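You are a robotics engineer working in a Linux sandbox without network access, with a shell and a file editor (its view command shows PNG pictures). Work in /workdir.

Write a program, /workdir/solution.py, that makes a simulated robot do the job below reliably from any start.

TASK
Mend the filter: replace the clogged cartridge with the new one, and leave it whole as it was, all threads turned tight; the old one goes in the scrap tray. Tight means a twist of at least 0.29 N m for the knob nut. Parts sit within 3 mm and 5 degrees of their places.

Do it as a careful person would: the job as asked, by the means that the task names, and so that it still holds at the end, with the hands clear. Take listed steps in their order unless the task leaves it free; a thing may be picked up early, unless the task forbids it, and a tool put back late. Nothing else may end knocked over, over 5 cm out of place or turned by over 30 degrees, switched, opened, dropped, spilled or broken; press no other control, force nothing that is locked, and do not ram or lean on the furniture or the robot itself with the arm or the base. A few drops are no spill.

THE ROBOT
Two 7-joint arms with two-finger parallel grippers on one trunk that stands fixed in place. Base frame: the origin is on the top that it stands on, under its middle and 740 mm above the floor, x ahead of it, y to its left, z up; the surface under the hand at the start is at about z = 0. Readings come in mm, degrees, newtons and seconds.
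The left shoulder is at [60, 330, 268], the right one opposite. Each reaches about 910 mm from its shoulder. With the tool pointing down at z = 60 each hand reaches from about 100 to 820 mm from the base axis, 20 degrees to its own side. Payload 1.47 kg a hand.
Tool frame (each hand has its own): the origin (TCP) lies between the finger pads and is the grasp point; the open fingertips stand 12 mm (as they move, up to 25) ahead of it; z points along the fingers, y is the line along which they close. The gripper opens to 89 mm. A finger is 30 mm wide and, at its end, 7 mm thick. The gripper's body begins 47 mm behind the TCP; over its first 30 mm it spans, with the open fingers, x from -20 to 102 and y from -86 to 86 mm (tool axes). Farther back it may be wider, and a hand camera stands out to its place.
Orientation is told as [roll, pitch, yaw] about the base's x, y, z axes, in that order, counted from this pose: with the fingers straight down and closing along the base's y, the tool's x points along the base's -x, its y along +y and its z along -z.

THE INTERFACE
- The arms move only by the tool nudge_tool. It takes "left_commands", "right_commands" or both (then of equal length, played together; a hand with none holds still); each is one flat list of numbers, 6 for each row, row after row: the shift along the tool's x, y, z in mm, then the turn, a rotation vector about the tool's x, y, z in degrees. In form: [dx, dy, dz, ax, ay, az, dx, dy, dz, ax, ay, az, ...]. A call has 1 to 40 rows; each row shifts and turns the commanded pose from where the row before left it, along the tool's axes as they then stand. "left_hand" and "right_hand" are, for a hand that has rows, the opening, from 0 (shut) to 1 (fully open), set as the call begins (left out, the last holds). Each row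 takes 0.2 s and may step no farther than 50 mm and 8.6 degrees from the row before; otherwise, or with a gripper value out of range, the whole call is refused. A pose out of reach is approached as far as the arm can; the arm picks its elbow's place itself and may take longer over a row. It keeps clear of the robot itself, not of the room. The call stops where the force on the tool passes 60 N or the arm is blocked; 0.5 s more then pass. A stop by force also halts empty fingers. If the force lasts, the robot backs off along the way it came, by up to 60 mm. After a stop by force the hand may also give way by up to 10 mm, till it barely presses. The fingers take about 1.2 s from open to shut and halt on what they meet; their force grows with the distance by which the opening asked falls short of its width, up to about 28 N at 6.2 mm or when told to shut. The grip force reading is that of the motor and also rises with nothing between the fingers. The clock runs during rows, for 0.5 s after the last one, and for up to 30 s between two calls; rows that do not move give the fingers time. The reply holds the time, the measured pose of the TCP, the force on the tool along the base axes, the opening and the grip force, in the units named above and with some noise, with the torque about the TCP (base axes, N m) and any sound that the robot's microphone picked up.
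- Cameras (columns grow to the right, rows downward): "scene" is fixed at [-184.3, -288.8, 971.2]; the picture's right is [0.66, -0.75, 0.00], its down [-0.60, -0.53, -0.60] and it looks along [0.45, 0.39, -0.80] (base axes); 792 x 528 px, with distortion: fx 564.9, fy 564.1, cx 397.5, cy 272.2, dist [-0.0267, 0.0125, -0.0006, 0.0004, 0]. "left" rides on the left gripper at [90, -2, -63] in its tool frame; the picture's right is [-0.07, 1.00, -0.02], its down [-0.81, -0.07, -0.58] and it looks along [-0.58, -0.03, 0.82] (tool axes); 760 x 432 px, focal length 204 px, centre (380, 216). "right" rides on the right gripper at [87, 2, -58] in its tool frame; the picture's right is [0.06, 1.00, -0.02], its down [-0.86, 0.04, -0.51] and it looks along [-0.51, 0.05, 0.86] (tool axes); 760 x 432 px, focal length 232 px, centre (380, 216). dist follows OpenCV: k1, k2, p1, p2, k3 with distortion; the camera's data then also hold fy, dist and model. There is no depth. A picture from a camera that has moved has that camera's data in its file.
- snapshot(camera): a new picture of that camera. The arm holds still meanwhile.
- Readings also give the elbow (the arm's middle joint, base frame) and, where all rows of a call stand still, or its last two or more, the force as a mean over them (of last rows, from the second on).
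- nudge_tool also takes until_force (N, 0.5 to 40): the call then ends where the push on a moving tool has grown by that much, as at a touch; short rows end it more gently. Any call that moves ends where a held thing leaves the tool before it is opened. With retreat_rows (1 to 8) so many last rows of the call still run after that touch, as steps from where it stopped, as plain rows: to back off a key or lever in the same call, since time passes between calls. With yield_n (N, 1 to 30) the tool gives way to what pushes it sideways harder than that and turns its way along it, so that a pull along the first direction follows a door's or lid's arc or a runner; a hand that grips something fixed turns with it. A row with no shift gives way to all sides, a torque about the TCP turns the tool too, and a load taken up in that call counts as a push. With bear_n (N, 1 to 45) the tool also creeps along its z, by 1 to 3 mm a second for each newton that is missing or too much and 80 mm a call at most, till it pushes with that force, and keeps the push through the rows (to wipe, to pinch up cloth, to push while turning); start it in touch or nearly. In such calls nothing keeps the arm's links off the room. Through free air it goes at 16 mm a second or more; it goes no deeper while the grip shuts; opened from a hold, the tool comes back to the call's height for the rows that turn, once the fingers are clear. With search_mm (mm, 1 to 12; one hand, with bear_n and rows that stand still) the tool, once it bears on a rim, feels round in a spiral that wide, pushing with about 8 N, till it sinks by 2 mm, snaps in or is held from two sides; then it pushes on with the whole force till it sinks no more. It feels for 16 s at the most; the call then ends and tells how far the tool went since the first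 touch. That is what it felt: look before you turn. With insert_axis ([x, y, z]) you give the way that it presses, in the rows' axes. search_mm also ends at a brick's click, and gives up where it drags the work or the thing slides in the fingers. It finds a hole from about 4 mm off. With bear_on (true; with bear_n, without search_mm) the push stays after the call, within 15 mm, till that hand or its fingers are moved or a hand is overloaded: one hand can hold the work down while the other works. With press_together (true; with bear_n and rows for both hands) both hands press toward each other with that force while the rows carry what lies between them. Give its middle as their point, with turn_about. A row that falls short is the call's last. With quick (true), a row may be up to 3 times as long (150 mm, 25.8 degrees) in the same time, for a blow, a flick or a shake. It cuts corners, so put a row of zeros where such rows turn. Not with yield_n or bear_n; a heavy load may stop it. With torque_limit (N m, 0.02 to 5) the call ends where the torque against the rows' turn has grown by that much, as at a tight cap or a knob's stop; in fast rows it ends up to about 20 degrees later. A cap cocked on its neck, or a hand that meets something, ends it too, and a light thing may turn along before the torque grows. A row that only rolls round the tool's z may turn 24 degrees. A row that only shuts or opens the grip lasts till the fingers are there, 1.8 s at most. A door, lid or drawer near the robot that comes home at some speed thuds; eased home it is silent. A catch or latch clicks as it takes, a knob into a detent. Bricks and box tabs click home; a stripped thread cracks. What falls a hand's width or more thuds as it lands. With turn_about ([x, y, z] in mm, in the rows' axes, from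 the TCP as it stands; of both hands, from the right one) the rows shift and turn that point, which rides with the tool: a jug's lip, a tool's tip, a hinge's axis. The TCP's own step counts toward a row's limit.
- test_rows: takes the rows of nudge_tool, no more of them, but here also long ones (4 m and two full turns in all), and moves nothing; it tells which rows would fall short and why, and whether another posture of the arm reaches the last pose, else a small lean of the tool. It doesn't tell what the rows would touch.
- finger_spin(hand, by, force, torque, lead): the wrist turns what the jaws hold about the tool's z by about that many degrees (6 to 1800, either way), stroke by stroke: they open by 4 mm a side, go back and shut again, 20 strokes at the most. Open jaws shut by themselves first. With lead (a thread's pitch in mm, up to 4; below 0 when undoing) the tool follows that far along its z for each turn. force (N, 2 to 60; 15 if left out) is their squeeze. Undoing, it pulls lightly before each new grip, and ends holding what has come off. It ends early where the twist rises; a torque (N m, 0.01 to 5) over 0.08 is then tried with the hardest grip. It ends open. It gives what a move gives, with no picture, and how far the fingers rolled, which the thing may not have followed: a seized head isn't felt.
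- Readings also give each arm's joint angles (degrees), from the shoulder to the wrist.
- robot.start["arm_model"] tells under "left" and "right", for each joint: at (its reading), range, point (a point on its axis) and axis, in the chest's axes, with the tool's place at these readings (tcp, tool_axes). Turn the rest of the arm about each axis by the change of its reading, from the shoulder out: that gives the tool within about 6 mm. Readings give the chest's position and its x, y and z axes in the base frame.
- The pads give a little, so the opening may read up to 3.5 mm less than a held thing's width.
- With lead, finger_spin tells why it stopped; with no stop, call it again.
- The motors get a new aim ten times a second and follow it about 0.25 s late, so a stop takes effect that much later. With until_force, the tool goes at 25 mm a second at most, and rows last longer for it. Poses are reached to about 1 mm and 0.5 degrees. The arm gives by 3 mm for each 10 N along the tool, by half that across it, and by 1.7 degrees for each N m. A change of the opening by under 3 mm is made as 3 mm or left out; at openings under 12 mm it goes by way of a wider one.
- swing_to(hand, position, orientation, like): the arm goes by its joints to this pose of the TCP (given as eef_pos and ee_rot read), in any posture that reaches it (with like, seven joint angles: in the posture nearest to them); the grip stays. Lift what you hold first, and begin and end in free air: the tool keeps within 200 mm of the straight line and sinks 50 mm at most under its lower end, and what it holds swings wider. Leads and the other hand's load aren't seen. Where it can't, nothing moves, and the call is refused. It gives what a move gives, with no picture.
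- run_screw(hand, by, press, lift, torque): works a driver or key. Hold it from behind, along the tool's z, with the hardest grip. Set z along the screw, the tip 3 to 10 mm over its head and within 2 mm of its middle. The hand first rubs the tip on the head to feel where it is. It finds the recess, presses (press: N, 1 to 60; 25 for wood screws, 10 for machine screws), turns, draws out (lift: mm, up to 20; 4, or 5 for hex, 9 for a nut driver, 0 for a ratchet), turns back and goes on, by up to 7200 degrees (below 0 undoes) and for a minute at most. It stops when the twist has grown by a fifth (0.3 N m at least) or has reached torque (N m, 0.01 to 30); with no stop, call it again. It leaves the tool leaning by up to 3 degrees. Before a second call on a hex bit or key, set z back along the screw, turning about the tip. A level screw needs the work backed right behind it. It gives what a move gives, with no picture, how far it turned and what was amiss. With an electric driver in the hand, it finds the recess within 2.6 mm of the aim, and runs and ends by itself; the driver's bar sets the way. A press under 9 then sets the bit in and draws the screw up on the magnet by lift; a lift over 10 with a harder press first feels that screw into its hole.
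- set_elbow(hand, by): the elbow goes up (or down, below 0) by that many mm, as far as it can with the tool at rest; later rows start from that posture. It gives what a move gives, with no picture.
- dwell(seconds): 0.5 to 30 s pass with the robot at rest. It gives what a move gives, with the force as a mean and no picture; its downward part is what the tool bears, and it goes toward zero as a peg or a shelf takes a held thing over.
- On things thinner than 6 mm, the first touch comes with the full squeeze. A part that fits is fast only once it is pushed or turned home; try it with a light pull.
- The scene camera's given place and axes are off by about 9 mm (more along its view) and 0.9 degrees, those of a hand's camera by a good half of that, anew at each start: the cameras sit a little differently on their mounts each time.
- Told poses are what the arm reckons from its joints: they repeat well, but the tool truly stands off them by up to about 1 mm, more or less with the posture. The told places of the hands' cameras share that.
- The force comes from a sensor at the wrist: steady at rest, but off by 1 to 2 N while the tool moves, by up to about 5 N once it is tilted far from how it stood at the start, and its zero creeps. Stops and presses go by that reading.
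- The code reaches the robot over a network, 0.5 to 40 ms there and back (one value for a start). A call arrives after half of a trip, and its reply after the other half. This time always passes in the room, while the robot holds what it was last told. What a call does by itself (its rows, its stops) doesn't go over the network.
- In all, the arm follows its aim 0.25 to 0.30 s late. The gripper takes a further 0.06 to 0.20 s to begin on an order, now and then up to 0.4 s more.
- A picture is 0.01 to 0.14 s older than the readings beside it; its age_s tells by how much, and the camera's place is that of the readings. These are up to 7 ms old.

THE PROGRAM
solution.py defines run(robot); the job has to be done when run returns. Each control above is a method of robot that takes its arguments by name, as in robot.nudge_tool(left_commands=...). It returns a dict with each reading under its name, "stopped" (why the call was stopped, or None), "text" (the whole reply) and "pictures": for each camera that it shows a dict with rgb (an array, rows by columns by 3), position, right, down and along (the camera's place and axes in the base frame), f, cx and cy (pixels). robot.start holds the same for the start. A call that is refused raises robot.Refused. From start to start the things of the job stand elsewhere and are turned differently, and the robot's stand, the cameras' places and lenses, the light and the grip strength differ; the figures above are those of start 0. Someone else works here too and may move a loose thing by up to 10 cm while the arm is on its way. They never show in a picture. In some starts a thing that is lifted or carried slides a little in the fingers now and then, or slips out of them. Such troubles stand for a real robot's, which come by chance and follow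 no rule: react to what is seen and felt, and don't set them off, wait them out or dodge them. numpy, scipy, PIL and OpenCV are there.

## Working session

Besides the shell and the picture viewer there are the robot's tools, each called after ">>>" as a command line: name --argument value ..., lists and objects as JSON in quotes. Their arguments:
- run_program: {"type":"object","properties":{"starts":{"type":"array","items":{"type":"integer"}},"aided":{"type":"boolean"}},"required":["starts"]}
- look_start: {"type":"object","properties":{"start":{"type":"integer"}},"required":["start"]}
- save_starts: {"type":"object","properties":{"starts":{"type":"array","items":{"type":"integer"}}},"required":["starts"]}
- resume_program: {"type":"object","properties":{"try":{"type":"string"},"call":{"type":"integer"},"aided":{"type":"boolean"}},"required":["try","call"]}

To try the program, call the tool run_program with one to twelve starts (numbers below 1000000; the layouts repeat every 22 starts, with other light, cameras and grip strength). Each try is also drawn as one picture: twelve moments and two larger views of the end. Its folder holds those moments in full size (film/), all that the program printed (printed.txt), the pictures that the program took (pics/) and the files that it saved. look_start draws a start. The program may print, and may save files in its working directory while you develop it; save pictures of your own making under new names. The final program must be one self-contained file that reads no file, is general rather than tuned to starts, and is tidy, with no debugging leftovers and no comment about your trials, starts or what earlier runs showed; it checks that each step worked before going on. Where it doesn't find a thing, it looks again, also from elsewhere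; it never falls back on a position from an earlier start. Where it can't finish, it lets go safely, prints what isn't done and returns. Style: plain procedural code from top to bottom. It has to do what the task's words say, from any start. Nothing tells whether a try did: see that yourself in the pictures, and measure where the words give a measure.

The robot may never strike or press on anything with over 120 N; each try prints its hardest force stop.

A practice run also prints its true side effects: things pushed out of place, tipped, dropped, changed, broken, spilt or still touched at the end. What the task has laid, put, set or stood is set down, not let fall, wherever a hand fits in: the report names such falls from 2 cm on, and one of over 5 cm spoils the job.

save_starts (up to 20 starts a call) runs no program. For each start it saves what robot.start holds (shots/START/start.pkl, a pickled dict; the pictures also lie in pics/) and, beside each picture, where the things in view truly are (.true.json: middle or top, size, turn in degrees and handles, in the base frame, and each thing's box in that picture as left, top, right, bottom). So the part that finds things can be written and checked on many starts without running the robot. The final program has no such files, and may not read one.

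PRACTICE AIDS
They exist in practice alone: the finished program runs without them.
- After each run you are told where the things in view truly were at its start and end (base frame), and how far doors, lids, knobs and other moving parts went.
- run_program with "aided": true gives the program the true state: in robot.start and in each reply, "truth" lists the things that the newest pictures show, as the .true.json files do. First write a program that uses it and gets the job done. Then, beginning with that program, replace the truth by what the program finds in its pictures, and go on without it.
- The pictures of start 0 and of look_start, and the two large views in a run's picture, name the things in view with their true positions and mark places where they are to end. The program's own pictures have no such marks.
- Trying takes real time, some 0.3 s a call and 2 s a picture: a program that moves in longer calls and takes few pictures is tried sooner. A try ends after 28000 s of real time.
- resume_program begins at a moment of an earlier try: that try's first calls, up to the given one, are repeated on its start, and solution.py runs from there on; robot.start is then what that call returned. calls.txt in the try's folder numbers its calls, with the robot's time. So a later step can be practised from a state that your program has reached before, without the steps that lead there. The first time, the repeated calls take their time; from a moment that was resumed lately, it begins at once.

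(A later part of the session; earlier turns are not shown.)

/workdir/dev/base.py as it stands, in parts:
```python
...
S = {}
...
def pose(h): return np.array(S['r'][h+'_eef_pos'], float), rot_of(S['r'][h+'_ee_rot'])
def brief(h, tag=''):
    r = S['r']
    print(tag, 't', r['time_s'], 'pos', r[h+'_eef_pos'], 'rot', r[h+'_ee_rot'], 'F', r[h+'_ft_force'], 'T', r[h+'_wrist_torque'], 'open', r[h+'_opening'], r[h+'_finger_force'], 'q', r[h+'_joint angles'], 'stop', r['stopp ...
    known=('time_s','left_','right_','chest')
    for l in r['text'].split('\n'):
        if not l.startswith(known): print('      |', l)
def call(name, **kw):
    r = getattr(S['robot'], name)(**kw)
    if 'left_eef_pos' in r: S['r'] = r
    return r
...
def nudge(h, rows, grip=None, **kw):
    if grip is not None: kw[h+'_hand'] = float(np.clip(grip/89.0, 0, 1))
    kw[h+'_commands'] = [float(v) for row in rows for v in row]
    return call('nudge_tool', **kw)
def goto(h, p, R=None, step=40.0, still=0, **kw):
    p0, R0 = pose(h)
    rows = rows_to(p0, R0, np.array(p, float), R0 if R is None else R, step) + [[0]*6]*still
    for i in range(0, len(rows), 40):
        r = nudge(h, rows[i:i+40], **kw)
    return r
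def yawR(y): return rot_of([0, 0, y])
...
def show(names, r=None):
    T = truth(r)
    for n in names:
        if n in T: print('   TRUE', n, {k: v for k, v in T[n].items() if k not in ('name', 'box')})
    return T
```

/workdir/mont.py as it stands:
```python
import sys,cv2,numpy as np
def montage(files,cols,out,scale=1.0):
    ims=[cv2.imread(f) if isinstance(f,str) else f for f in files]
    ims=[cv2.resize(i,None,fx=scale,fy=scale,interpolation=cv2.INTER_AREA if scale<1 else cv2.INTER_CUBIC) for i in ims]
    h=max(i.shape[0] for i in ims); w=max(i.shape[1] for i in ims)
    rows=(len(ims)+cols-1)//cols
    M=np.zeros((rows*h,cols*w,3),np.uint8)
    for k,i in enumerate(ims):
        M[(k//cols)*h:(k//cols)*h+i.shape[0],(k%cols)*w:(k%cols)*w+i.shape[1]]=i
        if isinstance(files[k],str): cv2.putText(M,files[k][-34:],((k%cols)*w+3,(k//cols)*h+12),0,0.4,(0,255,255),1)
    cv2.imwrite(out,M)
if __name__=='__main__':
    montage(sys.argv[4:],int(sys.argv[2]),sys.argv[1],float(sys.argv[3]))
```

```bash
cd /workdir && ls runs/003_start0 runs/003_start0/* && head -c 5000 runs/003_start0/printed.txt; cat runs/003_start0/calls.txt | cut -c1-200
```

```text
runs/003_start0/calls.txt
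runs/003_start0/film.png
runs/003_start0/printed.txt
runs/003_start0/solution.py

runs/003_start0:
calls.txt
film
film.png
pics
printed.txt
solution.py

runs/003_start0/film:
00_0s.png
01_5s.png
02_7s.png
03_7s.png
04_26s.png
05_26s.png
06_46s.png
07_46s.png
08_66s.png
09_66s.png
10_66s.png
11_66s.png

runs/003_start0/pics:
000_left.json
000_left.png
000_right.json
000_right.png
000_scene.json
000_scene.png
002_right.json
002_right.png
005_right.json
005_right.png
007_right.json
007_right.png
010_right.json
010_right.png
012_right.json
012_right.png
013_scene.json
013_scene.png
016_scene.json
016_scene.png
019_scene.json
019_scene.png
022_scene.json
022_scene.png
above t 2.2 pos [162.9, 69.5, 295.8] rot [-0.2, 0.1, 13.0] F [0.1, 0.0, -0.4] T [-0.01, 0.01, 0.01] open 88.9 0.1 q [57.4, -13.2, 16.3, 119.0, 3.8, 73.9, -120.8] stop None
      | right joints allow a turn about the tool's z of: [330.0, -50.0]
['stopped', 'text', 'time_s', 'left_eef_pos', 'left_ee_rot', 'left_ft_force', 'left_wrist_torque', 'left_opening', 'left_finger_force', 'left_joint angles', 'left_elbow', 'right_eef_pos', 'right_ee_rot', 'right_ft_force', 'right_wrist_torque', 'right_opening', 'right_finger_force', 'right_joint angles', 'right_elbow', "right joints allow a turn about the tool's z of", 'chest position', 'chest axes', 'truth', 'pictures'] []
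time_s: 2.2
left_eef_pos: [490.5, 373.7, 345.2]
left_ee_rot: [0.0, 0.0, 0.0]
left_ft_force: [0.1, -0.1, -0.2]
left_wrist_torque: [0.02, 0.01, 0.0]
left_opening: 88.9
left_finger_force: 0.1
left_joint angles: [90.0, -45.4, -64.3, 104.2, -40.3, 97.3, -151.7]
left_elbow: [107.0, 523.0, 490.1]
right_eef_pos: [162.9, 69.5, 295.8]
right_ee_rot: [-0.2, 0.1, 13.0]
right_ft_force: [0.1, 0.0, -0.4]
right_wrist_torque: [-0.01, 0.01, 0.01]
right_opening: 88.9
right_finger_force: 0.1
right_joint angles: [57.4, -13.2, 16.3, 119.0, 3.8, 73.9, -120.8]
right_elbow: [37.9, -337.0, 564.9]
right joints allow a turn about the tool's z of: [330.0, -50.0]
chest position: [0.0, 0.0, 267.9]
chest axes: [[1.0, 0.0, 0.0], [0.0, 1.0, 0.0], [0.0, 0.0, 1.0]]
['stopped', 'text', 'taken', 'truth', 'pictures'] taken
{'stopped': None, 'text': 'every row is in reach', 'every row is in reach': '', 'truth': [{'name': 'filter housing', 'centre': [163.0, 69.0, 74.0], 'size': [186.0, 102.0, 149.0], 'yaw': -71.0, 'tilt': 0, 'foot_top_z': [0.0, 148.0]}, {'name': 'new cartridge', 'centre': [308.0, 149.0, 41.0], 'size': [50.0, 50.0, 82.0], 'yaw': -78.0, 'tilt': 0, 'foot_top_z': [0.0, 82.0]}, {'name': 'filter cover', 'centre': [163.0, 69.0, 102.0], 'size': [77.0, 77.0, 64.0], 'yaw': -71.0, 'tilt': 0, 'foot_top_z': [70.0, 135.0]}, {'name': 'knob nut', 'centre': [163.0, 69.0, 146.0], 'size': [41.0, 41.0, 22.0], 'yaw': 73.0, 'tilt': 0, 'foot_top_z': [135.0, 157.0]}, {'name': 'clogged cartridge', 'centre': [163.0, 69.0, 65.0], 'size': [50.0, 50.0, 82.0], 'yaw': -71.0, 'tilt': 0, 'foot_top_z': [24.0, 106.0]}, {'name': 'tray', 'top': [266.0, -178.0, 4.0], 'size': [163.0, 121.0], 'yaw': -82.0}, {'name': 'leaflet', 'centre': [579.0, 371.0, 132.0], 'size': [420.0, 193.0, 265.0], 'yaw': -87.0, 'tilt': 0, 'foot_top_z': [0.0,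 265.0]}, {'name': 'scrap tray', 'centre': [266.0, -178.0, 17.0], 'size': [169.0, 127.0, 35.0], 'yaw': -82.0, 'tilt': 0, 'foot_top_z': [0.0, 35.0]}], 'pictures': {}}
 t 3.2 pos [163.1, 69.3, 226.1] rot [-0.2, 0.2, 13.0] F [0.1, 0.0, 0.2] T [0.0, 0.02, 0.0] open 88.9 0.0 q [57.4, -10.9, 17.1, 128.4, 3.7, 62.3, -120.5] stop None
      | right joints allow a turn about the tool's z of: [330.0, -50.0]
 t 4.1 pos [163.2, 69.1, 186.2] rot [-0.1, 0.2, 13.0] F [0.1, 0.0, 0.0] T [0.0, 0.01, 0.01] open 88.9 0.0 q [57.2, -8.3, 17.7, 132.7, 3.2, 55.4, -120.0] stop None
      | right joints allow a turn about the tool's z of: [300.0, -50.0]
 t 5.3 pos [163.1, 68.0, 149.1] rot [-0.2, 0.2, 13.0] F [0.0, 0.1, 0.2] T [-0.01, 0.0, -0.01] open 60.1 0.0 q [57.1, -5.1, 18.2, 136.1, 2.2, 49.0, -119.2] stop None
      | right joints allow a turn about the tool's z of: [290.0, -50.0]
grip t 7.2 pos [163.3, 69.1, 149.6] rot [-0.1, 0.2, 13.0] F [-0.1, 0.1, 0.1] T [-0.01, 0.0, 0.01] open 40.5 27.1 q [57.1, -4.9, 18.2, 135.9, 2.2, 48.9, -119.3] stop None
      | right joints allow a turn about the tool's z of: [290.0, -50.0]
   TRUE knob nut {'centre': [163.0, 69.0, 146.0], 'size': [41.0, 41.0, 22.0], 'yaw': 73.0, 'tilt': 0, 'foot_top_z': [135.0, 157.0]}
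   TRUE filter housing {'centre': [163.0, 69.0, 74.0], 'size': [186.0, 102.0, 149.0], 'yaw': -71.0, 'tilt': 0, 'foot_top_z': [0.0, 148.0]}
spin t 26.4 pos [163.6, 69.1, 150.1] rot [-0.1, 0.2, 13.1] F [0.1, -0.1, 0.2] T [0.01, 0.03, 0.0] open 60.1 0.0 q [54.1, -5.0, 21.0, 135.8, 2.6, 49.1, -119.6] stop None
      | fingers rolled: -180.0
      | strokes: 2
   TRUE knob nut {'centre': [163.0, 69.0, 147.0], 'size': [41.0, 41.0, 22.0], 'yaw': -107.0, 'tilt': 0, 'foot_top_z': [136.0, 158.0]}
   TRUE filter housing {'centre': [163.0, 69.0, 74.0], 'size': [186.0, 102.0, 149.0], 'yaw': -71.0, 'tilt': 0, 'foot_top_z': [0.0, 148.0]}
spin t 46.2 pos [163.1, 68.9, 150.8] rot [-0.2, 0.0, 13.2] F [0.1, 0.1, 0.0] T [-0.02, 0.02, 0.0] open 60.1 0.0 q [51.9, -5.3, 23.4, 135.9, 2.6, 49.1, -119.7] stop None
      | fingers rolled: -180.0
      | strokes: 2
   TRUE knob nut {'centre': [163.0, 69.0, 147.0], 'size': [41.0, 41.0, 22.0], 'yaw': 73.0, 'tilt': 0, 'foot_top_z': [136.0, 158.0]}
   TRUE filter housing {'centre': [163.0, 69.0, 74.0], 'size': [186.0, 102.0, 149.0], 'yaw': -71.0, 'tilt': 0, 'foot_top_z': [0.0, 148.0]}
spin t 66.3 pos [163.7, 69.0, 151.8] rot [0.2, -0.2, 13.1] F [0.1, 0.1, 0.0] T [-0.04, 0.02, -0.01] open 60.1 0.0 q [50.4, -5.7, 24.8, 136.2, 3.1, 48.8, -120.0] 1 2.2 s nudge_tool
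2 2.2 s snapshot
3 2.2 s test_rows
4 3.2 s nudge_tool
5 3.2 s snapshot
6 4.1 s nudge_tool
7 4.1 s snapshot
8 5.3 s nudge_tool
9 5.3 s snapshot
10 7.2 s nudge_tool
11 7.2 s snapshot
12 7.2 s snapshot
13 26.4 s finger_spin
14 26.4 s snapshot
15 46.2 s finger_spin
16 46.2 s snapshot
17 66.3 s finger_spin
18 66.3 s snapshot
```

View /workdir/runs/003_start0/film.png

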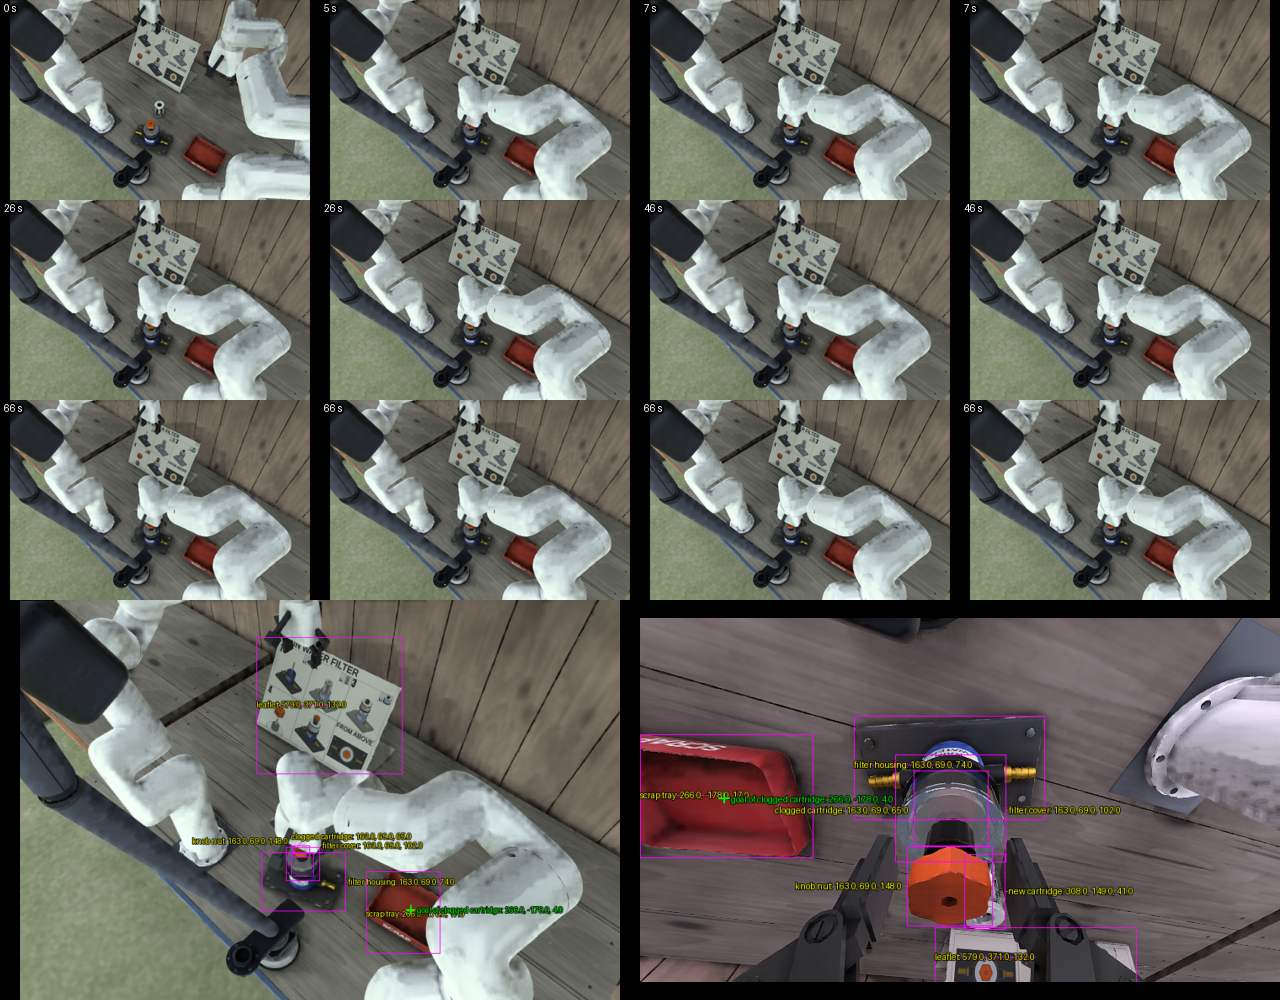

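```bash
cd /workdir && python3 mont.py view/a.png 2 1.2 runs/003_start0/pics/0{02,05,07,10,12}_right.png; cat runs/003_start0/pics/012_right.json
```

```text
{"position": [78.7, 51.7, 207.6], "right": [-0.2799, 0.9599, 0.0202], "down": [0.8307, 0.2316, 0.5064], "along": [0.4813, 0.1585, -0.8621], "f": 232.3, "cx": 380.0, "cy": 216.0, "age_s": 0.032}
```

View /workdir/view/a.png

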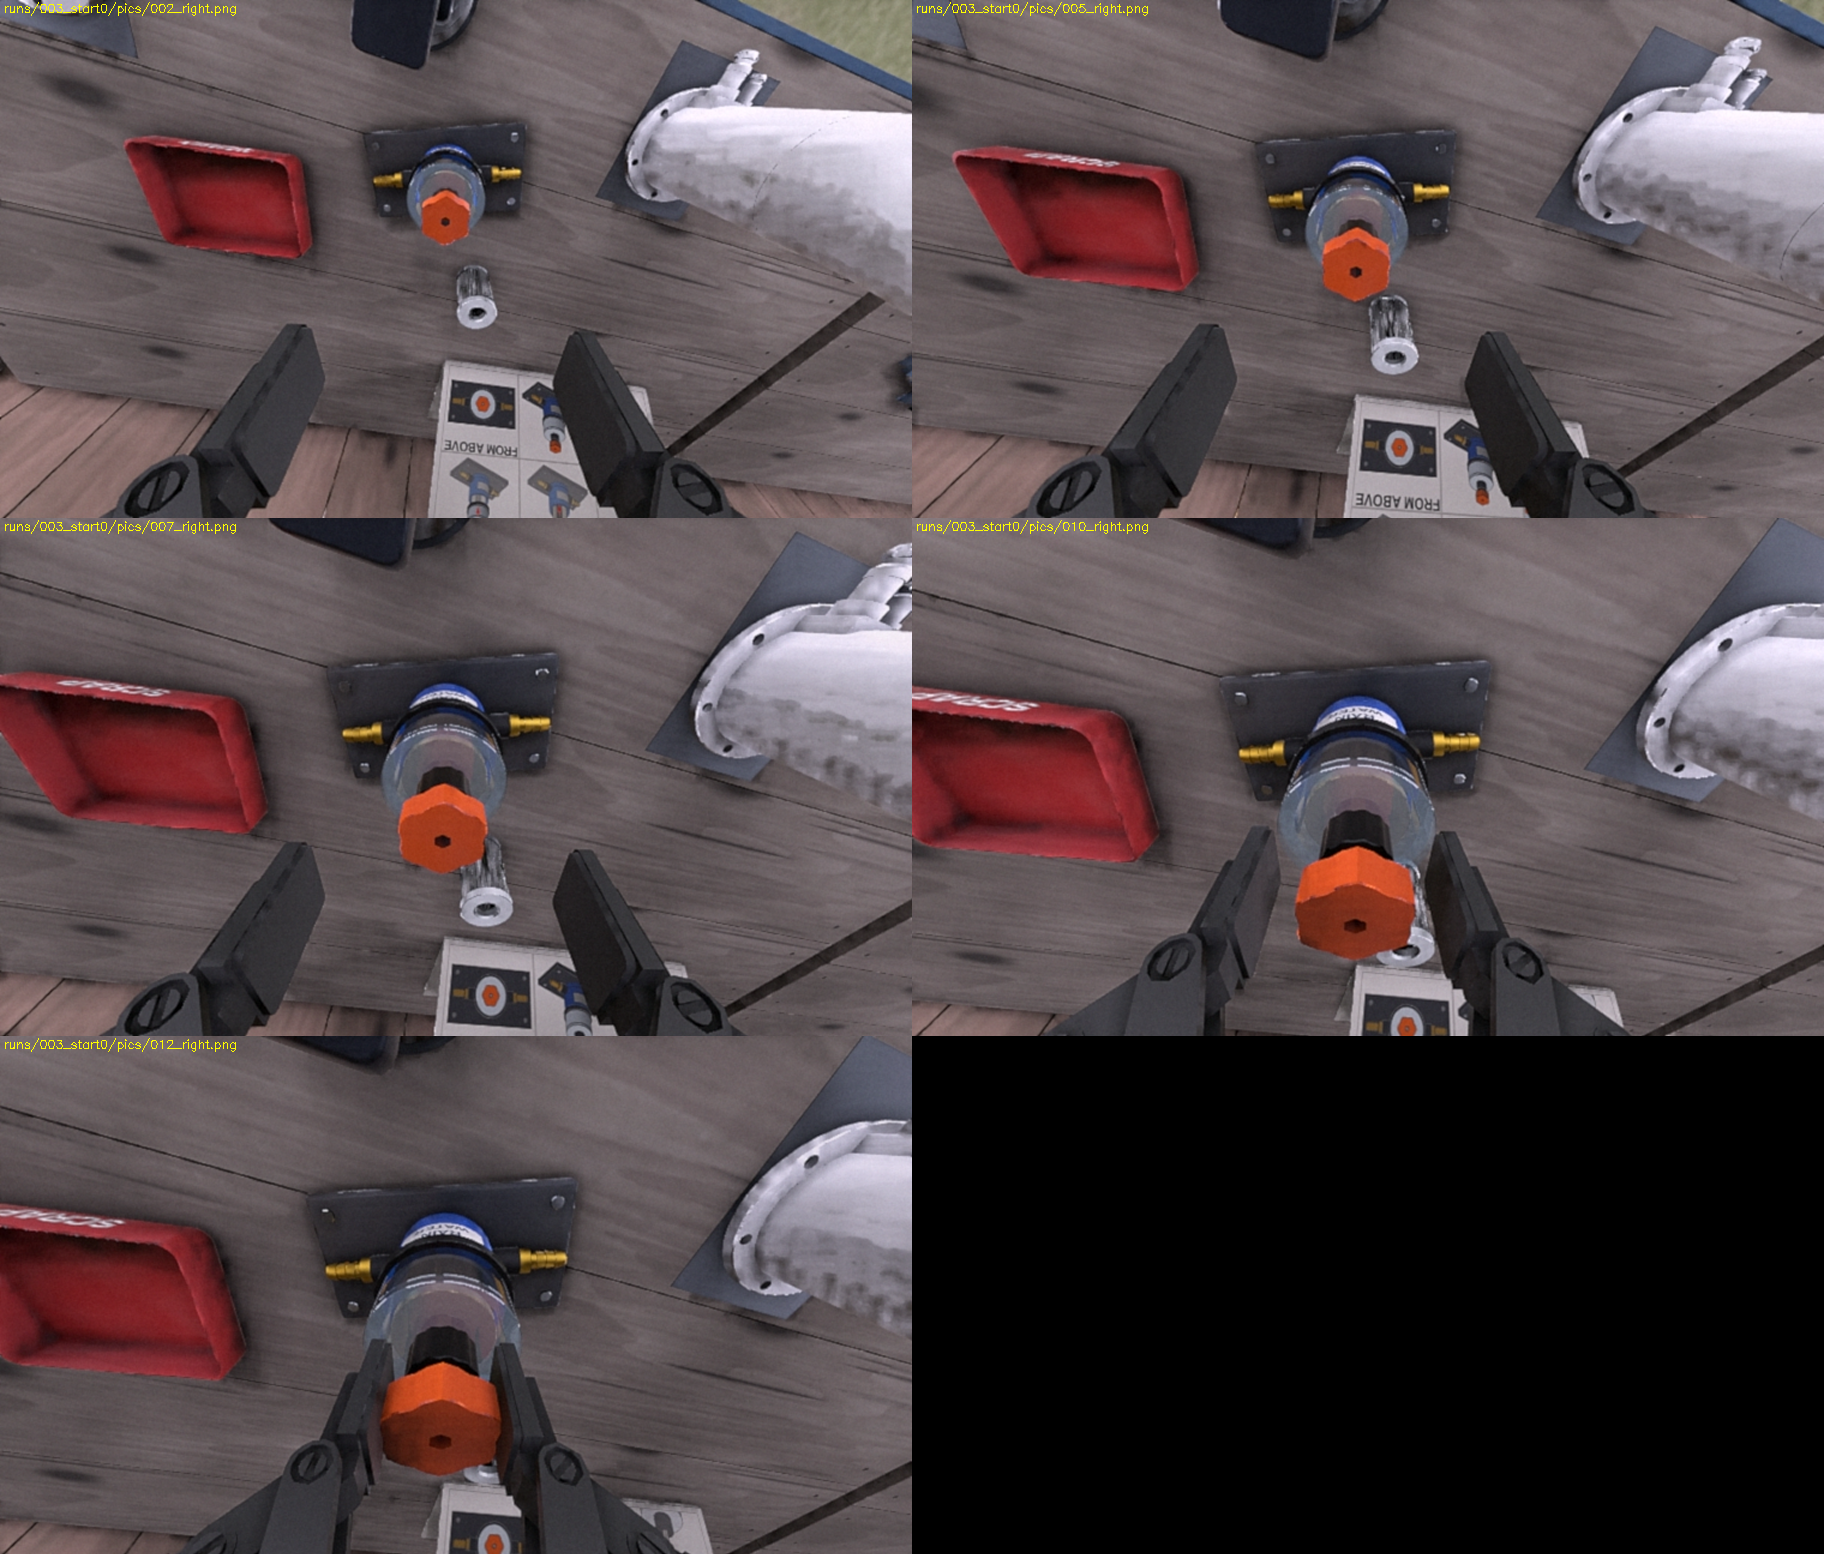

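```bash
cd /workdir && cat > dev/e2.py <<'E'
import time
def run(robot):
    S['robot']=robot; S['r']=robot.start
    h='right'
    for k in range(6):
        t=time.time()
        r=call('finger_spin',hand=h,by=-360,lead=-1.5,force=20); brief(h,'spin'); print(time.time()-t)
        show(['knob nut'])
        if r[h+'_finger_force']>5: break
    call('snapshot',camera=h)
    p,R=pose(h)
    goto(h,p+[0,0,40],step=5,until_force=8); brief(h,'lift')
    show(['knob nut'])
    call('snapshot',camera=h)
    goto(h,p+[60,0,40],step=20); brief(h,'lift')
    call('snapshot',camera=h)
E
cat dev/base.py dev/e2.py > solution.py
```

```text
(no output)
```

>>> resume_program --try "003_start0" --call 17 --aided true

```text
start 0: the program ran to its end; ended at 189 s after 14 calls; force stops 0; side effects: rf knob is still touched; picture: runs/004_start0/film.png
truly, at the start (base frame, mm): filter housing middle [163.0, 69.0, 74.0], turned -71.0 degrees; new cartridge middle [308.0, 149.0, 41.0], turned -78.0 degrees; filter cover middle [163.0, 69.0, 102.0], turned -71.0 degrees; knob nut middle [163.0, 69.0, 146.0], turned 73.0 degrees; clogged cartridge middle [163.0, 69.0, 65.0], turned -71.0 degrees; tray top [266.0, -178.0, 4.0], turned -82.0 degrees; leaflet middle [579.0, 371.0, 132.0], turned -87.0 degrees; scrap tray middle [266.0, -178.0, 17.0], turned -82.0 degrees
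truly, at the end (base frame, mm): filter housing middle [163.0, 69.0, 74.0], turned -71.0 degrees; new cartridge middle [308.0, 149.0, 41.0], turned -78.0 degrees; filter cover middle [163.0, 69.0, 102.0], turned -71.0 degrees; knob nut middle [223.0, 70.0, 197.0], turned 103.0 degrees; clogged cartridge middle [163.0, 69.0, 65.0], turned -71.0 degrees; tray top [266.0, -178.0, 4.0], turned -82.0 degrees; leaflet middle [579.0, 371.0, 132.0], turned -87.0 degrees; scrap tray middle [266.0, -178.0, 17.0], turned -82.0 degrees
spin t 100.4 pos [163.2, 68.9, 152.8] rot [0.2, 0.3, 12.9] F [0.2, 0.2, 0.1] T [-0.04, 0.03, -0.01] open 60.1 0.0 q [48.6, -5.8, 26.4, 135.9, 3.8, 49.3, -120.5] stop None
      | fingers rolled: -360.0
      | strokes: 3
46.593300342559814
   TRUE knob nut {'centre': [163.0, 69.0, 149.0], 'size': [41.0, 41.0, 22.0], 'yaw': -107.0, 'tilt': 0, 'foot_top_z': [138.0, 160.0]}
spin t 134.4 pos [164.2, 69.3, 154.5] rot [-0.8, 0.7, 13.0] F [0.0, 0.2, 0.0] T [-0.03, -0.01, -0.02] open 60.5 0.1 q [47.4, -5.1, 27.6, 134.6, 3.3, 51.0, -120.3] stop None
      | fingers rolled: -360.0
      | strokes: 3
43.742974281311035
   TRUE knob nut {'centre': [163.0, 69.0, 150.0], 'size': [41.0, 41.0, 22.0], 'yaw': -107.0, 'tilt': 0, 'foot_top_z': [139.0, 161.0]}
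spin t 167.8 pos [163.3, 69.0, 156.0] rot [-0.5, 0.1, 13.1] F [0.1, 0.1, -0.1] T [-0.02, 0.02, -0.02] open 60.1 0.0 q [46.3, -5.8, 28.9, 135.1, 3.5, 50.5, -120.3] stop None
      | fingers rolled: -360.0
      | strokes: 3
43.164151668548584
   TRUE knob nut {'centre': [163.0, 69.0, 151.0], 'size': [41.0, 41.0, 22.0], 'yaw': -107.0, 'tilt': 0, 'foot_top_z': [140.0, 163.0]}
spin t 185.4 pos [163.2, 69.1, 161.7] rot [-0.4, 0.3, 43.1] F [0.0, 0.1, -0.4] T [-0.01, -0.01, -0.02] open 40.5 27.7 q [48.0, -6.3, 27.2, 134.7, 3.4, 51.5, -150.2] stop it has come off its thread and is still held
      | fingers rolled: -210.0
      | strokes: 2
      | stopped: it has come off its thread and is still held
23.508532285690308
   TRUE knob nut {'centre': [163.0, 69.0, 157.0], 'size': [41.0, 41.0, 22.0], 'yaw': 103.0, 'tilt': 1, 'foot_top_z': [146.0, 169.0]}
lift t 187.6 pos [163.4, 69.1, 201.5] rot [-0.4, 0.3, 43.1] F [0.1, -0.1, -0.4] T [0.01, 0.02, -0.02] open 40.5 27.2 q [48.1, -9.8, 26.4, 130.9, 4.8, 58.5, -151.5] stop None
      | right joints allow a turn about the tool's z of: [360.0, -20.0]
   TRUE knob nut {'centre': [163.0, 69.0, 197.0], 'size': [41.0, 41.0, 22.0], 'yaw': 103.0, 'tilt': 1, 'foot_top_z': [185.0, 208.0]}
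lift t 188.9 pos [223.5, 69.9, 201.8] rot [-0.4, 0.3, 43.1] F [0.1, 0.2, -0.4] T [-0.03, 0.02, -0.02] open 40.5 27.3 q [44.6, -5.6, 22.7, 127.0, 2.2, 58.6, -157.0] stop None
      | right joints allow a turn about the tool's z of: [330.0, -20.0]
```

```bash
cd /workdir; d=$(ls -d runs/* | tail -1); cat $d/printed.txt; ls $d/pics
```

```text
spin t 100.4 pos [163.2, 68.9, 152.8] rot [0.2, 0.3, 12.9] F [0.2, 0.2, 0.1] T [-0.04, 0.03, -0.01] open 60.1 0.0 q [48.6, -5.8, 26.4, 135.9, 3.8, 49.3, -120.5] stop None
      | fingers rolled: -360.0
      | strokes: 3
46.593300342559814
   TRUE knob nut {'centre': [163.0, 69.0, 149.0], 'size': [41.0, 41.0, 22.0], 'yaw': -107.0, 'tilt': 0, 'foot_top_z': [138.0, 160.0]}
spin t 134.4 pos [164.2, 69.3, 154.5] rot [-0.8, 0.7, 13.0] F [0.0, 0.2, 0.0] T [-0.03, -0.01, -0.02] open 60.5 0.1 q [47.4, -5.1, 27.6, 134.6, 3.3, 51.0, -120.3] stop None
      | fingers rolled: -360.0
      | strokes: 3
43.742974281311035
   TRUE knob nut {'centre': [163.0, 69.0, 150.0], 'size': [41.0, 41.0, 22.0], 'yaw': -107.0, 'tilt': 0, 'foot_top_z': [139.0, 161.0]}
spin t 167.8 pos [163.3, 69.0, 156.0] rot [-0.5, 0.1, 13.1] F [0.1, 0.1, -0.1] T [-0.02, 0.02, -0.02] open 60.1 0.0 q [46.3, -5.8, 28.9, 135.1, 3.5, 50.5, -120.3] stop None
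      | fingers rolled: -360.0
      | strokes: 3
43.164151668548584
   TRUE knob nut {'centre': [163.0, 69.0, 151.0], 'size': [41.0, 41.0, 22.0], 'yaw': -107.0, 'tilt': 0, 'foot_top_z': [140.0, 163.0]}
spin t 185.4 pos [163.2, 69.1, 161.7] rot [-0.4, 0.3, 43.1] F [0.0, 0.1, -0.4] T [-0.01, -0.01, -0.02] open 40.5 27.7 q [48.0, -6.3, 27.2, 134.7, 3.4, 51.5, -150.2] stop it has come off its thread and is still held
      | fingers rolled: -210.0
      | strokes: 2
      | stopped: it has come off its thread and is still held
23.508532285690308
   TRUE knob nut {'centre': [163.0, 69.0, 157.0], 'size': [41.0, 41.0, 22.0], 'yaw': 103.0, 'tilt': 1, 'foot_top_z': [146.0, 169.0]}
lift t 187.6 pos [163.4, 69.1, 201.5] rot [-0.4, 0.3, 43.1] F [0.1, -0.1, -0.4] T [0.01, 0.02, -0.02] open 40.5 27.2 q [48.1, -9.8, 26.4, 130.9, 4.8, 58.5, -151.5] stop None
      | right joints allow a turn about the tool's z of: [360.0, -20.0]
   TRUE knob nut {'centre': [163.0, 69.0, 197.0], 'size': [41.0, 41.0, 22.0], 'yaw': 103.0, 'tilt': 1, 'foot_top_z': [185.0, 208.0]}
lift t 188.9 pos [223.5, 69.9, 201.8] rot [-0.4, 0.3, 43.1] F [0.1, 0.2, -0.4] T [-0.03, 0.02, -0.02] open 40.5 27.3 q [44.6, -5.6, 22.7, 127.0, 2.2, 58.6, -157.0] stop None
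      | right joints allow a turn about the tool's z of: [330.0, -20.0]
025_scene.json
025_scene.png
028_scene.json
028_scene.png
031_scene.json
031_scene.png
034_scene.json
034_scene.png
035_right.json
035_right.png
037_scene.json
037_scene.png
038_right.json
038_right.png
040_right.json
040_right.png
```

```bash
cd /workdir && tail -3 runs/004_start0/calls.txt; cat > dev/e3.py <<'E'
import time
def run(robot):
    S['robot']=robot; S['r']=robot.start
    h='right'
    c=np.array([163.,69,0])
    goto(h,[330,-20,200],yawR(0)); 
    goto(h,[330,-20,40],yawR(0)); brief(h)
    goto(h,[330,-20,5],step=3,until_force=3); brief(h,'down'); show(['knob nut']); call('snapshot',camera=h)
    nudge(h,[[0]*6],grip=60); brief(h,'open'); show(['knob nut'])
    goto(h,[330,-20,60]); call('snapshot',camera=h)
    goto(h,[330,-20,220])
    goto(h,c+[0,0,220]); call('snapshot',camera=h)
    goto(h,c+[0,0,170]); call('snapshot',camera=h)
    goto(h,c+[0,0,135],step=10,until_force=4); brief(h,'neck'); call('snapshot',camera=h)
    nudge(h,[[0]*6],grip=0); brief(h,'grip neck'); call('snapshot',camera=h)
    goto(h,c+[0,0,145],step=3,until_force=15,still=3); brief(h,'lift'); show(['filter cover','clogged cartridge'])
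    goto(h,c+[0,0,235],step=10,still=3); brief(h,'lift'); show(['filter cover','clogged cartridge']); call('snapshot',camera=h)
    goto(h,[420,-100,235]); goto(h,[420,-100,90]); 
    goto(h,[420,-100,50],step=3,until_force=3); brief(h,'down'); show(['filter cover'])
    nudge(h,[[0]*6],grip=89); brief(h,'open')
    goto(h,[420,-100,120]); call('snapshot',camera=h)
    goto(h,[420,-100,235]); 
    goto(h,c+[80,0,220]); call('snapshot',camera=h)
    goto(h,c+[0,0,220]); call('snapshot',camera=h)
    goto(h,c+[0,0,160],grip=70); call('snapshot',camera=h)
    goto(h,c+[0,0,106],step=5,until_force=4); brief(h,'cart'); call('snapshot',camera=h)
    nudge(h,[[0]*6],grip=0); brief(h,'grip cart'); call('snapshot',camera=h)
    goto(h,c+[0,0,116],step=3,until_force=15,still=3); brief(h,'lift'); show(['clogged cartridge'])
    goto(h,c+[0,0,250],step=10,still=3); brief(h,'lift'); show(['clogged cartridge']); call('snapshot',camera=h)
    goto(h,[266,-178,250]); goto(h,[266,-178,110]); 
    goto(h,[266,-178,70],step=3,until_force=3); brief(h,'down'); show(['clogged cartridge'])
    nudge(h,[[0]*6],grip=89); brief(h,'open')
    goto(h,[266,-178,150]); call('snapshot',camera=h)
    goto(h,[266,-178,220]);
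    goto(h,c+[80,0,180]); call('snapshot',camera=h)
    goto(h,c+[0,0,180]); call('snapshot',camera=h)
    goto(h,c+[0,0,140]); call('snapshot',camera=h)
    goto(h,c+[0,0,220]);
    goto(h,[308,149,220]);goto(h,[308,149,120]); call('snapshot',camera=h)
    goto(h,[388,149,120]); call('snapshot',camera=h)
    goto(h,[388,0,300]); call('snapshot',camera='scene')
E
cat dev/base.py dev/e3.py > solution.py
```

```text
29 187.6 s snapshot
30 188.9 s nudge_tool
31 188.9 s snapshot
```

>>> resume_program --try "004_start0" --call 30 --aided true

```text
start 0: the program ran to its end; ended at 257 s after 68 calls; force stops 0; side effects: none; picture: runs/005_start0/film.png
truly, at the start (base frame, mm): filter housing middle [163.0, 69.0, 74.0], turned -71.0 degrees; new cartridge middle [308.0, 149.0, 41.0], turned -78.0 degrees; filter cover middle [163.0, 69.0, 102.0], turned -71.0 degrees; knob nut middle [163.0, 69.0, 146.0], turned 73.0 degrees; clogged cartridge middle [163.0, 69.0, 65.0], turned -71.0 degrees; tray top [266.0, -178.0, 4.0], turned -82.0 degrees; leaflet middle [579.0, 371.0, 132.0], turned -87.0 degrees; scrap tray middle [266.0, -178.0, 17.0], turned -82.0 degrees
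truly, at the end (base frame, mm): filter housing middle [163.0, 69.0, 74.0], turned -71.0 degrees; new cartridge middle [335.0, 77.0, 41.0], turned -77.0 degrees; filter cover middle [420.0, -99.0, 32.0], turned -71.0 degrees; knob nut middle [330.0, -21.0, 11.0], turned 60.0 degrees; clogged cartridge middle [266.0, -177.0, 45.0], turned -71.0 degrees; tray top [266.0, -178.0, 4.0], turned -82.0 degrees; leaflet middle [579.0, 371.0, 132.0], turned -87.0 degrees; scrap tray middle [266.0, -178.0, 17.0], turned -82.0 degrees
ilt': 0, 'foot_top_z': [0.0, 64.0]}
open t 216.8 pos [419.6, -99.5, 69.9] rot [0.0, 0.0, 0.0] F [0.0, 0.0, 0.1] T [0.0, 0.01, -0.01] open 88.9 0.1 q [27.2, 7.5, 5.4, 137.2, -1.3, 35.3, -146.4] stop None
      | right joints allow a turn about the tool's z of: [330.0, -30.0]
cart t 227.4 pos [163.2, 68.7, 106.2] rot [0.0, 0.0, 0.0] F [0.2, 0.2, -0.1] T [-0.03, 0.01, -0.01] open 70.0 0.0 q [44.2, 0.1, 31.3, 139.0, -0.1, 41.0, -104.4] stop None
      | right joints allow a turn about the tool's z of: [280.0, -70.0]
grip cart t 229.3 pos [163.2, 68.6, 106.2] rot [0.0, 0.0, 0.0] F [0.1, 0.4, -0.1] T [-0.05, 0.0, 0.0] open 49.5 28.2 q [44.2, 0.1, 31.3, 139.0, -0.1, 41.0, -104.4] stop None
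      | right joints allow a turn about the tool's z of: [280.0, -70.0]
lift t 231.3 pos [163.2, 69.2, 115.6] rot [0.0, 0.0, 0.0] F [0.2, 0.0, -1.3] T [-0.01, 0.01, -0.02] open 49.5 28.1 q [44.2, -1.2, 31.3, 138.4, 0.9, 42.7, -105.1] stop None
      | right joints allow a turn about the tool's z of: [280.0, -70.0]
   TRUE clogged cartridge {'centre': [163.0, 69.0, 74.0], 'size': [50.0, 50.0, 82.0], 'yaw': -71.0, 'tilt': 0, 'foot_top_z': [33.0, 115.0]}
lift t 235.2 pos [162.5, 68.4, 250.4] rot [0.0, 0.0, 0.0] F [0.2, 0.1, -1.3] T [-0.03, 0.03, -0.01] open 49.5 27.2 q [44.6, -13.6, 28.6, 125.8, 7.0, 66.4, -110.3] stop None
      | right joints allow a turn about the tool's z of: [320.0, -70.0]
   TRUE clogged cartridge {'centre': [163.0, 68.0, 209.0], 'size': [50.0, 50.0, 82.0], 'yaw': -71.0, 'tilt': 0, 'foot_top_z': [168.0, 250.0]}
down t 241.4 pos [266.2, -177.0, 86.0] rot [-0.1, 0.0, 0.0] F [0.0, -0.1, 0.4] T [-0.04, -0.01, -0.01] open 49.5 27.7 q [36.8, -28.8, -0.3, 169.7, -0.3, 39.0, -143.1] stop stopped in row 11 (right hand): the force on the tool changed by as much as was asked; the commanded pose now lies on the row's line, as far along as the tool got
      | right joints allow a turn about the tool's z of: [360.0, -80.0]
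      | stopped in row 11 (right hand): the force on the tool changed by as much as was asked; the commanded pose now lies on the row's line, as far along as the tool got
   TRUE clogged cartridge {'centre': [266.0, -177.0, 45.0], 'size': [50.0, 50.0, 82.0], 'yaw': -71.0, 'tilt': 0, 'foot_top_z': [4.0, 86.0]}
open t 242.7 pos [266.2, -177.0, 85.9] rot [-0.1, 0.0, 0.0] F [0.3, 0.1, -0.1] T [-0.02, 0.03, -0.01] open 88.9 0.0 q [36.8, -28.8, -0.3, 169.7, -0.3, 39.0, -143.1] stop None
      | right joints allow a turn about the tool's z of: [360.0, -80.0]
```

```bash
cd /workdir; d=$(ls -d runs/* | tail -1); grep -v "joints allow" $d/printed.txt; ls $d/pics | grep png | tr '\n' ' '
```

```text
 t 192.2 pos [329.7, -19.4, 40.1] rot [0.0, -0.1, 0.0] F [0.2, -0.1, -0.1] T [0.02, 0.02, -0.01] open 40.5 27.4 q [33.7, 10.0, 14.8, 141.1, -5.3, 29.3, -127.0] stop None
down t 194.2 pos [329.8, -20.3, 24.1] rot [0.0, 0.0, -0.1] F [0.0, -0.2, 0.7] T [0.0, 0.04, 0.02] open 40.5 27.5 q [33.9, 12.6, 14.3, 141.3, -7.0, 26.6, -125.9] stop stopped in row 8 (right hand): the force on the tool changed by as much as was asked; the commanded pose now lies on the row's line, as far along as the tool got
      | stopped in row 8 (right hand): the force on the tool changed by as much as was asked; the commanded pose now lies on the row's line, as far along as the tool got
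   TRUE knob nut {'centre': [330.0, -20.0, 20.0], 'size': [41.0, 41.0, 22.0], 'yaw': 60.0, 'tilt': 0, 'foot_top_z': [8.0, 31.0]}
open t 195.4 pos [329.8, -20.3, 24.0] rot [0.0, 0.0, -0.1] F [0.2, 0.0, 0.0] T [0.0, 0.04, 0.0] open 60.1 0.1 q [33.9, 12.6, 14.3, 141.3, -7.0, 26.6, -125.9] stop None
   TRUE knob nut {'centre': [330.0, -21.0, 11.0], 'size': [41.0, 41.0, 22.0], 'yaw': 60.0, 'tilt': 0, 'foot_top_z': [0.0, 22.0]}
neck t 202.3 pos [163.4, 69.1, 137.0] rot [0.0, 0.0, -0.1] F [0.4, 0.6, 0.0] T [0.02, 0.0, -0.03] open 60.5 0.5 q [42.4, -4.1, 32.9, 137.0, 3.1, 46.5, -106.8] stop stopped in row 4 (right hand): the force on the tool changed by as much as was asked; the commanded pose now lies on the row's line, as far along as the tool got
      | stopped in row 4 (right hand): the force on the tool changed by as much as was asked; the commanded pose now lies on the row's line, as far along as the tool got
grip neck t 204.3 pos [163.7, 69.1, 141.1] rot [0.0, 0.0, 0.0] F [-0.6, -2.7, 9.1] T [-0.1, 0.1, -0.02] open 29.7 28.2 q [42.4, -4.6, 32.8, 136.7, 3.4, 47.2, -107.1] stop None
lift t 205.9 pos [163.7, 69.0, 141.1] rot [0.0, 0.0, 0.0] F [2.1, 3.0, -0.3] T [-0.16, -0.11, -0.09] open 29.7 27.7 q [42.4, -4.7, 32.8, 136.8, 3.4, 47.2, -107.1] stop None
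   TRUE filter cover {'centre': [163.0, 69.0, 102.0], 'size': [77.0, 77.0, 64.0], 'yaw': -71.0, 'tilt': 0, 'foot_top_z': [70.0, 135.0]}
   TRUE clogged cartridge {'centre': [163.0, 69.0, 65.0], 'size': [50.0, 50.0, 82.0], 'yaw': -71.0, 'tilt': 0, 'foot_top_z': [24.0, 106.0]}
lift t 209.0 pos [161.7, 68.6, 234.9] rot [0.0, 0.0, 0.0] F [0.2, 0.0, -1.3] T [-0.01, 0.03, -0.01] open 29.7 28.0 q [43.0, -13.2, 30.5, 127.7, 7.4, 63.9, -110.4] stop None
   TRUE filter cover {'centre': [161.0, 69.0, 196.0], 'size': [77.0, 77.0, 64.0], 'yaw': -71.0, 'tilt': 0, 'foot_top_z': [164.0, 228.0]}
   TRUE clogged cartridge {'centre': [163.0, 69.0, 65.0], 'size': [50.0, 50.0, 82.0], 'yaw': -71.0, 'tilt': 0, 'foot_top_z': [24.0, 106.0]}
down t 215.0 pos [419.8, -99.5, 70.0] rot [0.0, 0.0, 0.0] F [0.4, 0.1, 0.1] T [-0.01, -0.01, 0.0] open 29.7 28.1 q [27.2, 7.5, 5.4, 137.2, -1.3, 35.3, -146.4] stop stopped in row 9 (right hand): the force on the tool changed by as much as was asked; the commanded pose now lies on the row's line, as far along as the tool got
      | stopped in row 9 (right hand): the force on the tool changed by as much as was asked; the commanded pose now lies on the row's line, as far along as the tool got
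   TRUE filter cover {'centre': [420.0, -99.0, 32.0], 'size': [77.0, 77.0, 64.0], 'yaw': -71.0, 'tilt': 0, 'foot_top_z': [0.0, 64.0]}
open t 216.8 pos [419.6, -99.5, 69.9] rot [0.0, 0.0, 0.0] F [0.0, 0.0, 0.1] T [0.0, 0.01, -0.01] open 88.9 0.1 q [27.2, 7.5, 5.4, 137.2, -1.3, 35.3, -146.4] stop None
cart t 227.4 pos [163.2, 68.7, 106.2] rot [0.0, 0.0, 0.0] F [0.2, 0.2, -0.1] T [-0.03, 0.01, -0.01] open 70.0 0.0 q [44.2, 0.1, 31.3, 139.0, -0.1, 41.0, -104.4] stop None
grip cart t 229.3 pos [163.2, 68.6, 106.2] rot [0.0, 0.0, 0.0] F [0.1, 0.4, -0.1] T [-0.05, 0.0, 0.0] open 49.5 28.2 q [44.2, 0.1, 31.3, 139.0, -0.1, 41.0, -104.4] stop None
lift t 231.3 pos [163.2, 69.2, 115.6] rot [0.0, 0.0, 0.0] F [0.2, 0.0, -1.3] T [-0.01, 0.01, -0.02] open 49.5 28.1 q [44.2, -1.2, 31.3, 138.4, 0.9, 42.7, -105.1] stop None
   TRUE clogged cartridge {'centre': [163.0, 69.0, 74.0], 'size': [50.0, 50.0, 82.0], 'yaw': -71.0, 'tilt': 0, 'foot_top_z': [33.0, 115.0]}
lift t 235.2 pos [162.5, 68.4, 250.4] rot [0.0, 0.0, 0.0] F [0.2, 0.1, -1.3] T [-0.03, 0.03, -0.01] open 49.5 27.2 q [44.6, -13.6, 28.6, 125.8, 7.0, 66.4, -110.3] stop None
   TRUE clogged cartridge {'centre': [163.0, 68.0, 209.0], 'size': [50.0, 50.0, 82.0], 'yaw': -71.0, 'tilt': 0, 'foot_top_z': [168.0, 250.0]}
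down t 241.4 pos [266.2, -177.0, 86.0] rot [-0.1, 0.0, 0.0] F [0.0, -0.1, 0.4] T [-0.04, -0.01, -0.01] open 49.5 27.7 q [36.8, -28.8, -0.3, 169.7, -0.3, 39.0, -143.1] stop stopped in row 11 (right hand): the force on the tool changed by as much as was asked; the commanded pose now lies on the row's line, as far along as the tool got
      | stopped in row 11 (right hand): the force on the tool changed by as much as was asked; the commanded pose now lies on the row's line, as far along as the tool got
   TRUE clogged cartridge {'centre': [266.0, -177.0, 45.0], 'size': [50.0, 50.0, 82.0], 'yaw': -71.0, 'tilt': 0, 'foot_top_z': [4.0, 86.0]}
open t 242.7 pos [266.2, -177.0, 85.9] rot [-0.1, 0.0, 0.0] F [0.3, 0.1, -0.1] T [-0.02, 0.03, -0.01] open 88.9 0.0 q [36.8, -28.8, -0.3, 169.7, -0.3, 39.0, -143.1] stop None
045_scene.png 046_right.png 048_scene.png 050_right.png 053_right.png 055_right.png 057_right.png 059_right.png 062_scene.png 064_scene.png 065_right.png 069_scene.png 072_right.png 075_right.png 077_right.png 079_right.png 082_right.png 084_right.png 086_scene.png 088_scene.png 089_right.png 093_scene.png 096_right.png 099_right.png 101_right.png 103_right.png 108_right.png 110_right.png 112_scene.png 
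```

```bash
cd /workdir && python3 mont.py view/a.png 2 1.2 runs/005_start0/pics/{046,050,053,055,057,059,065,072}_right.png;  python3 mont.py view/b.png 2 1.2 runs/005_start0/pics/{075,079,084,089,096,099,103,108}_right.png
```

```text
(no output)
```

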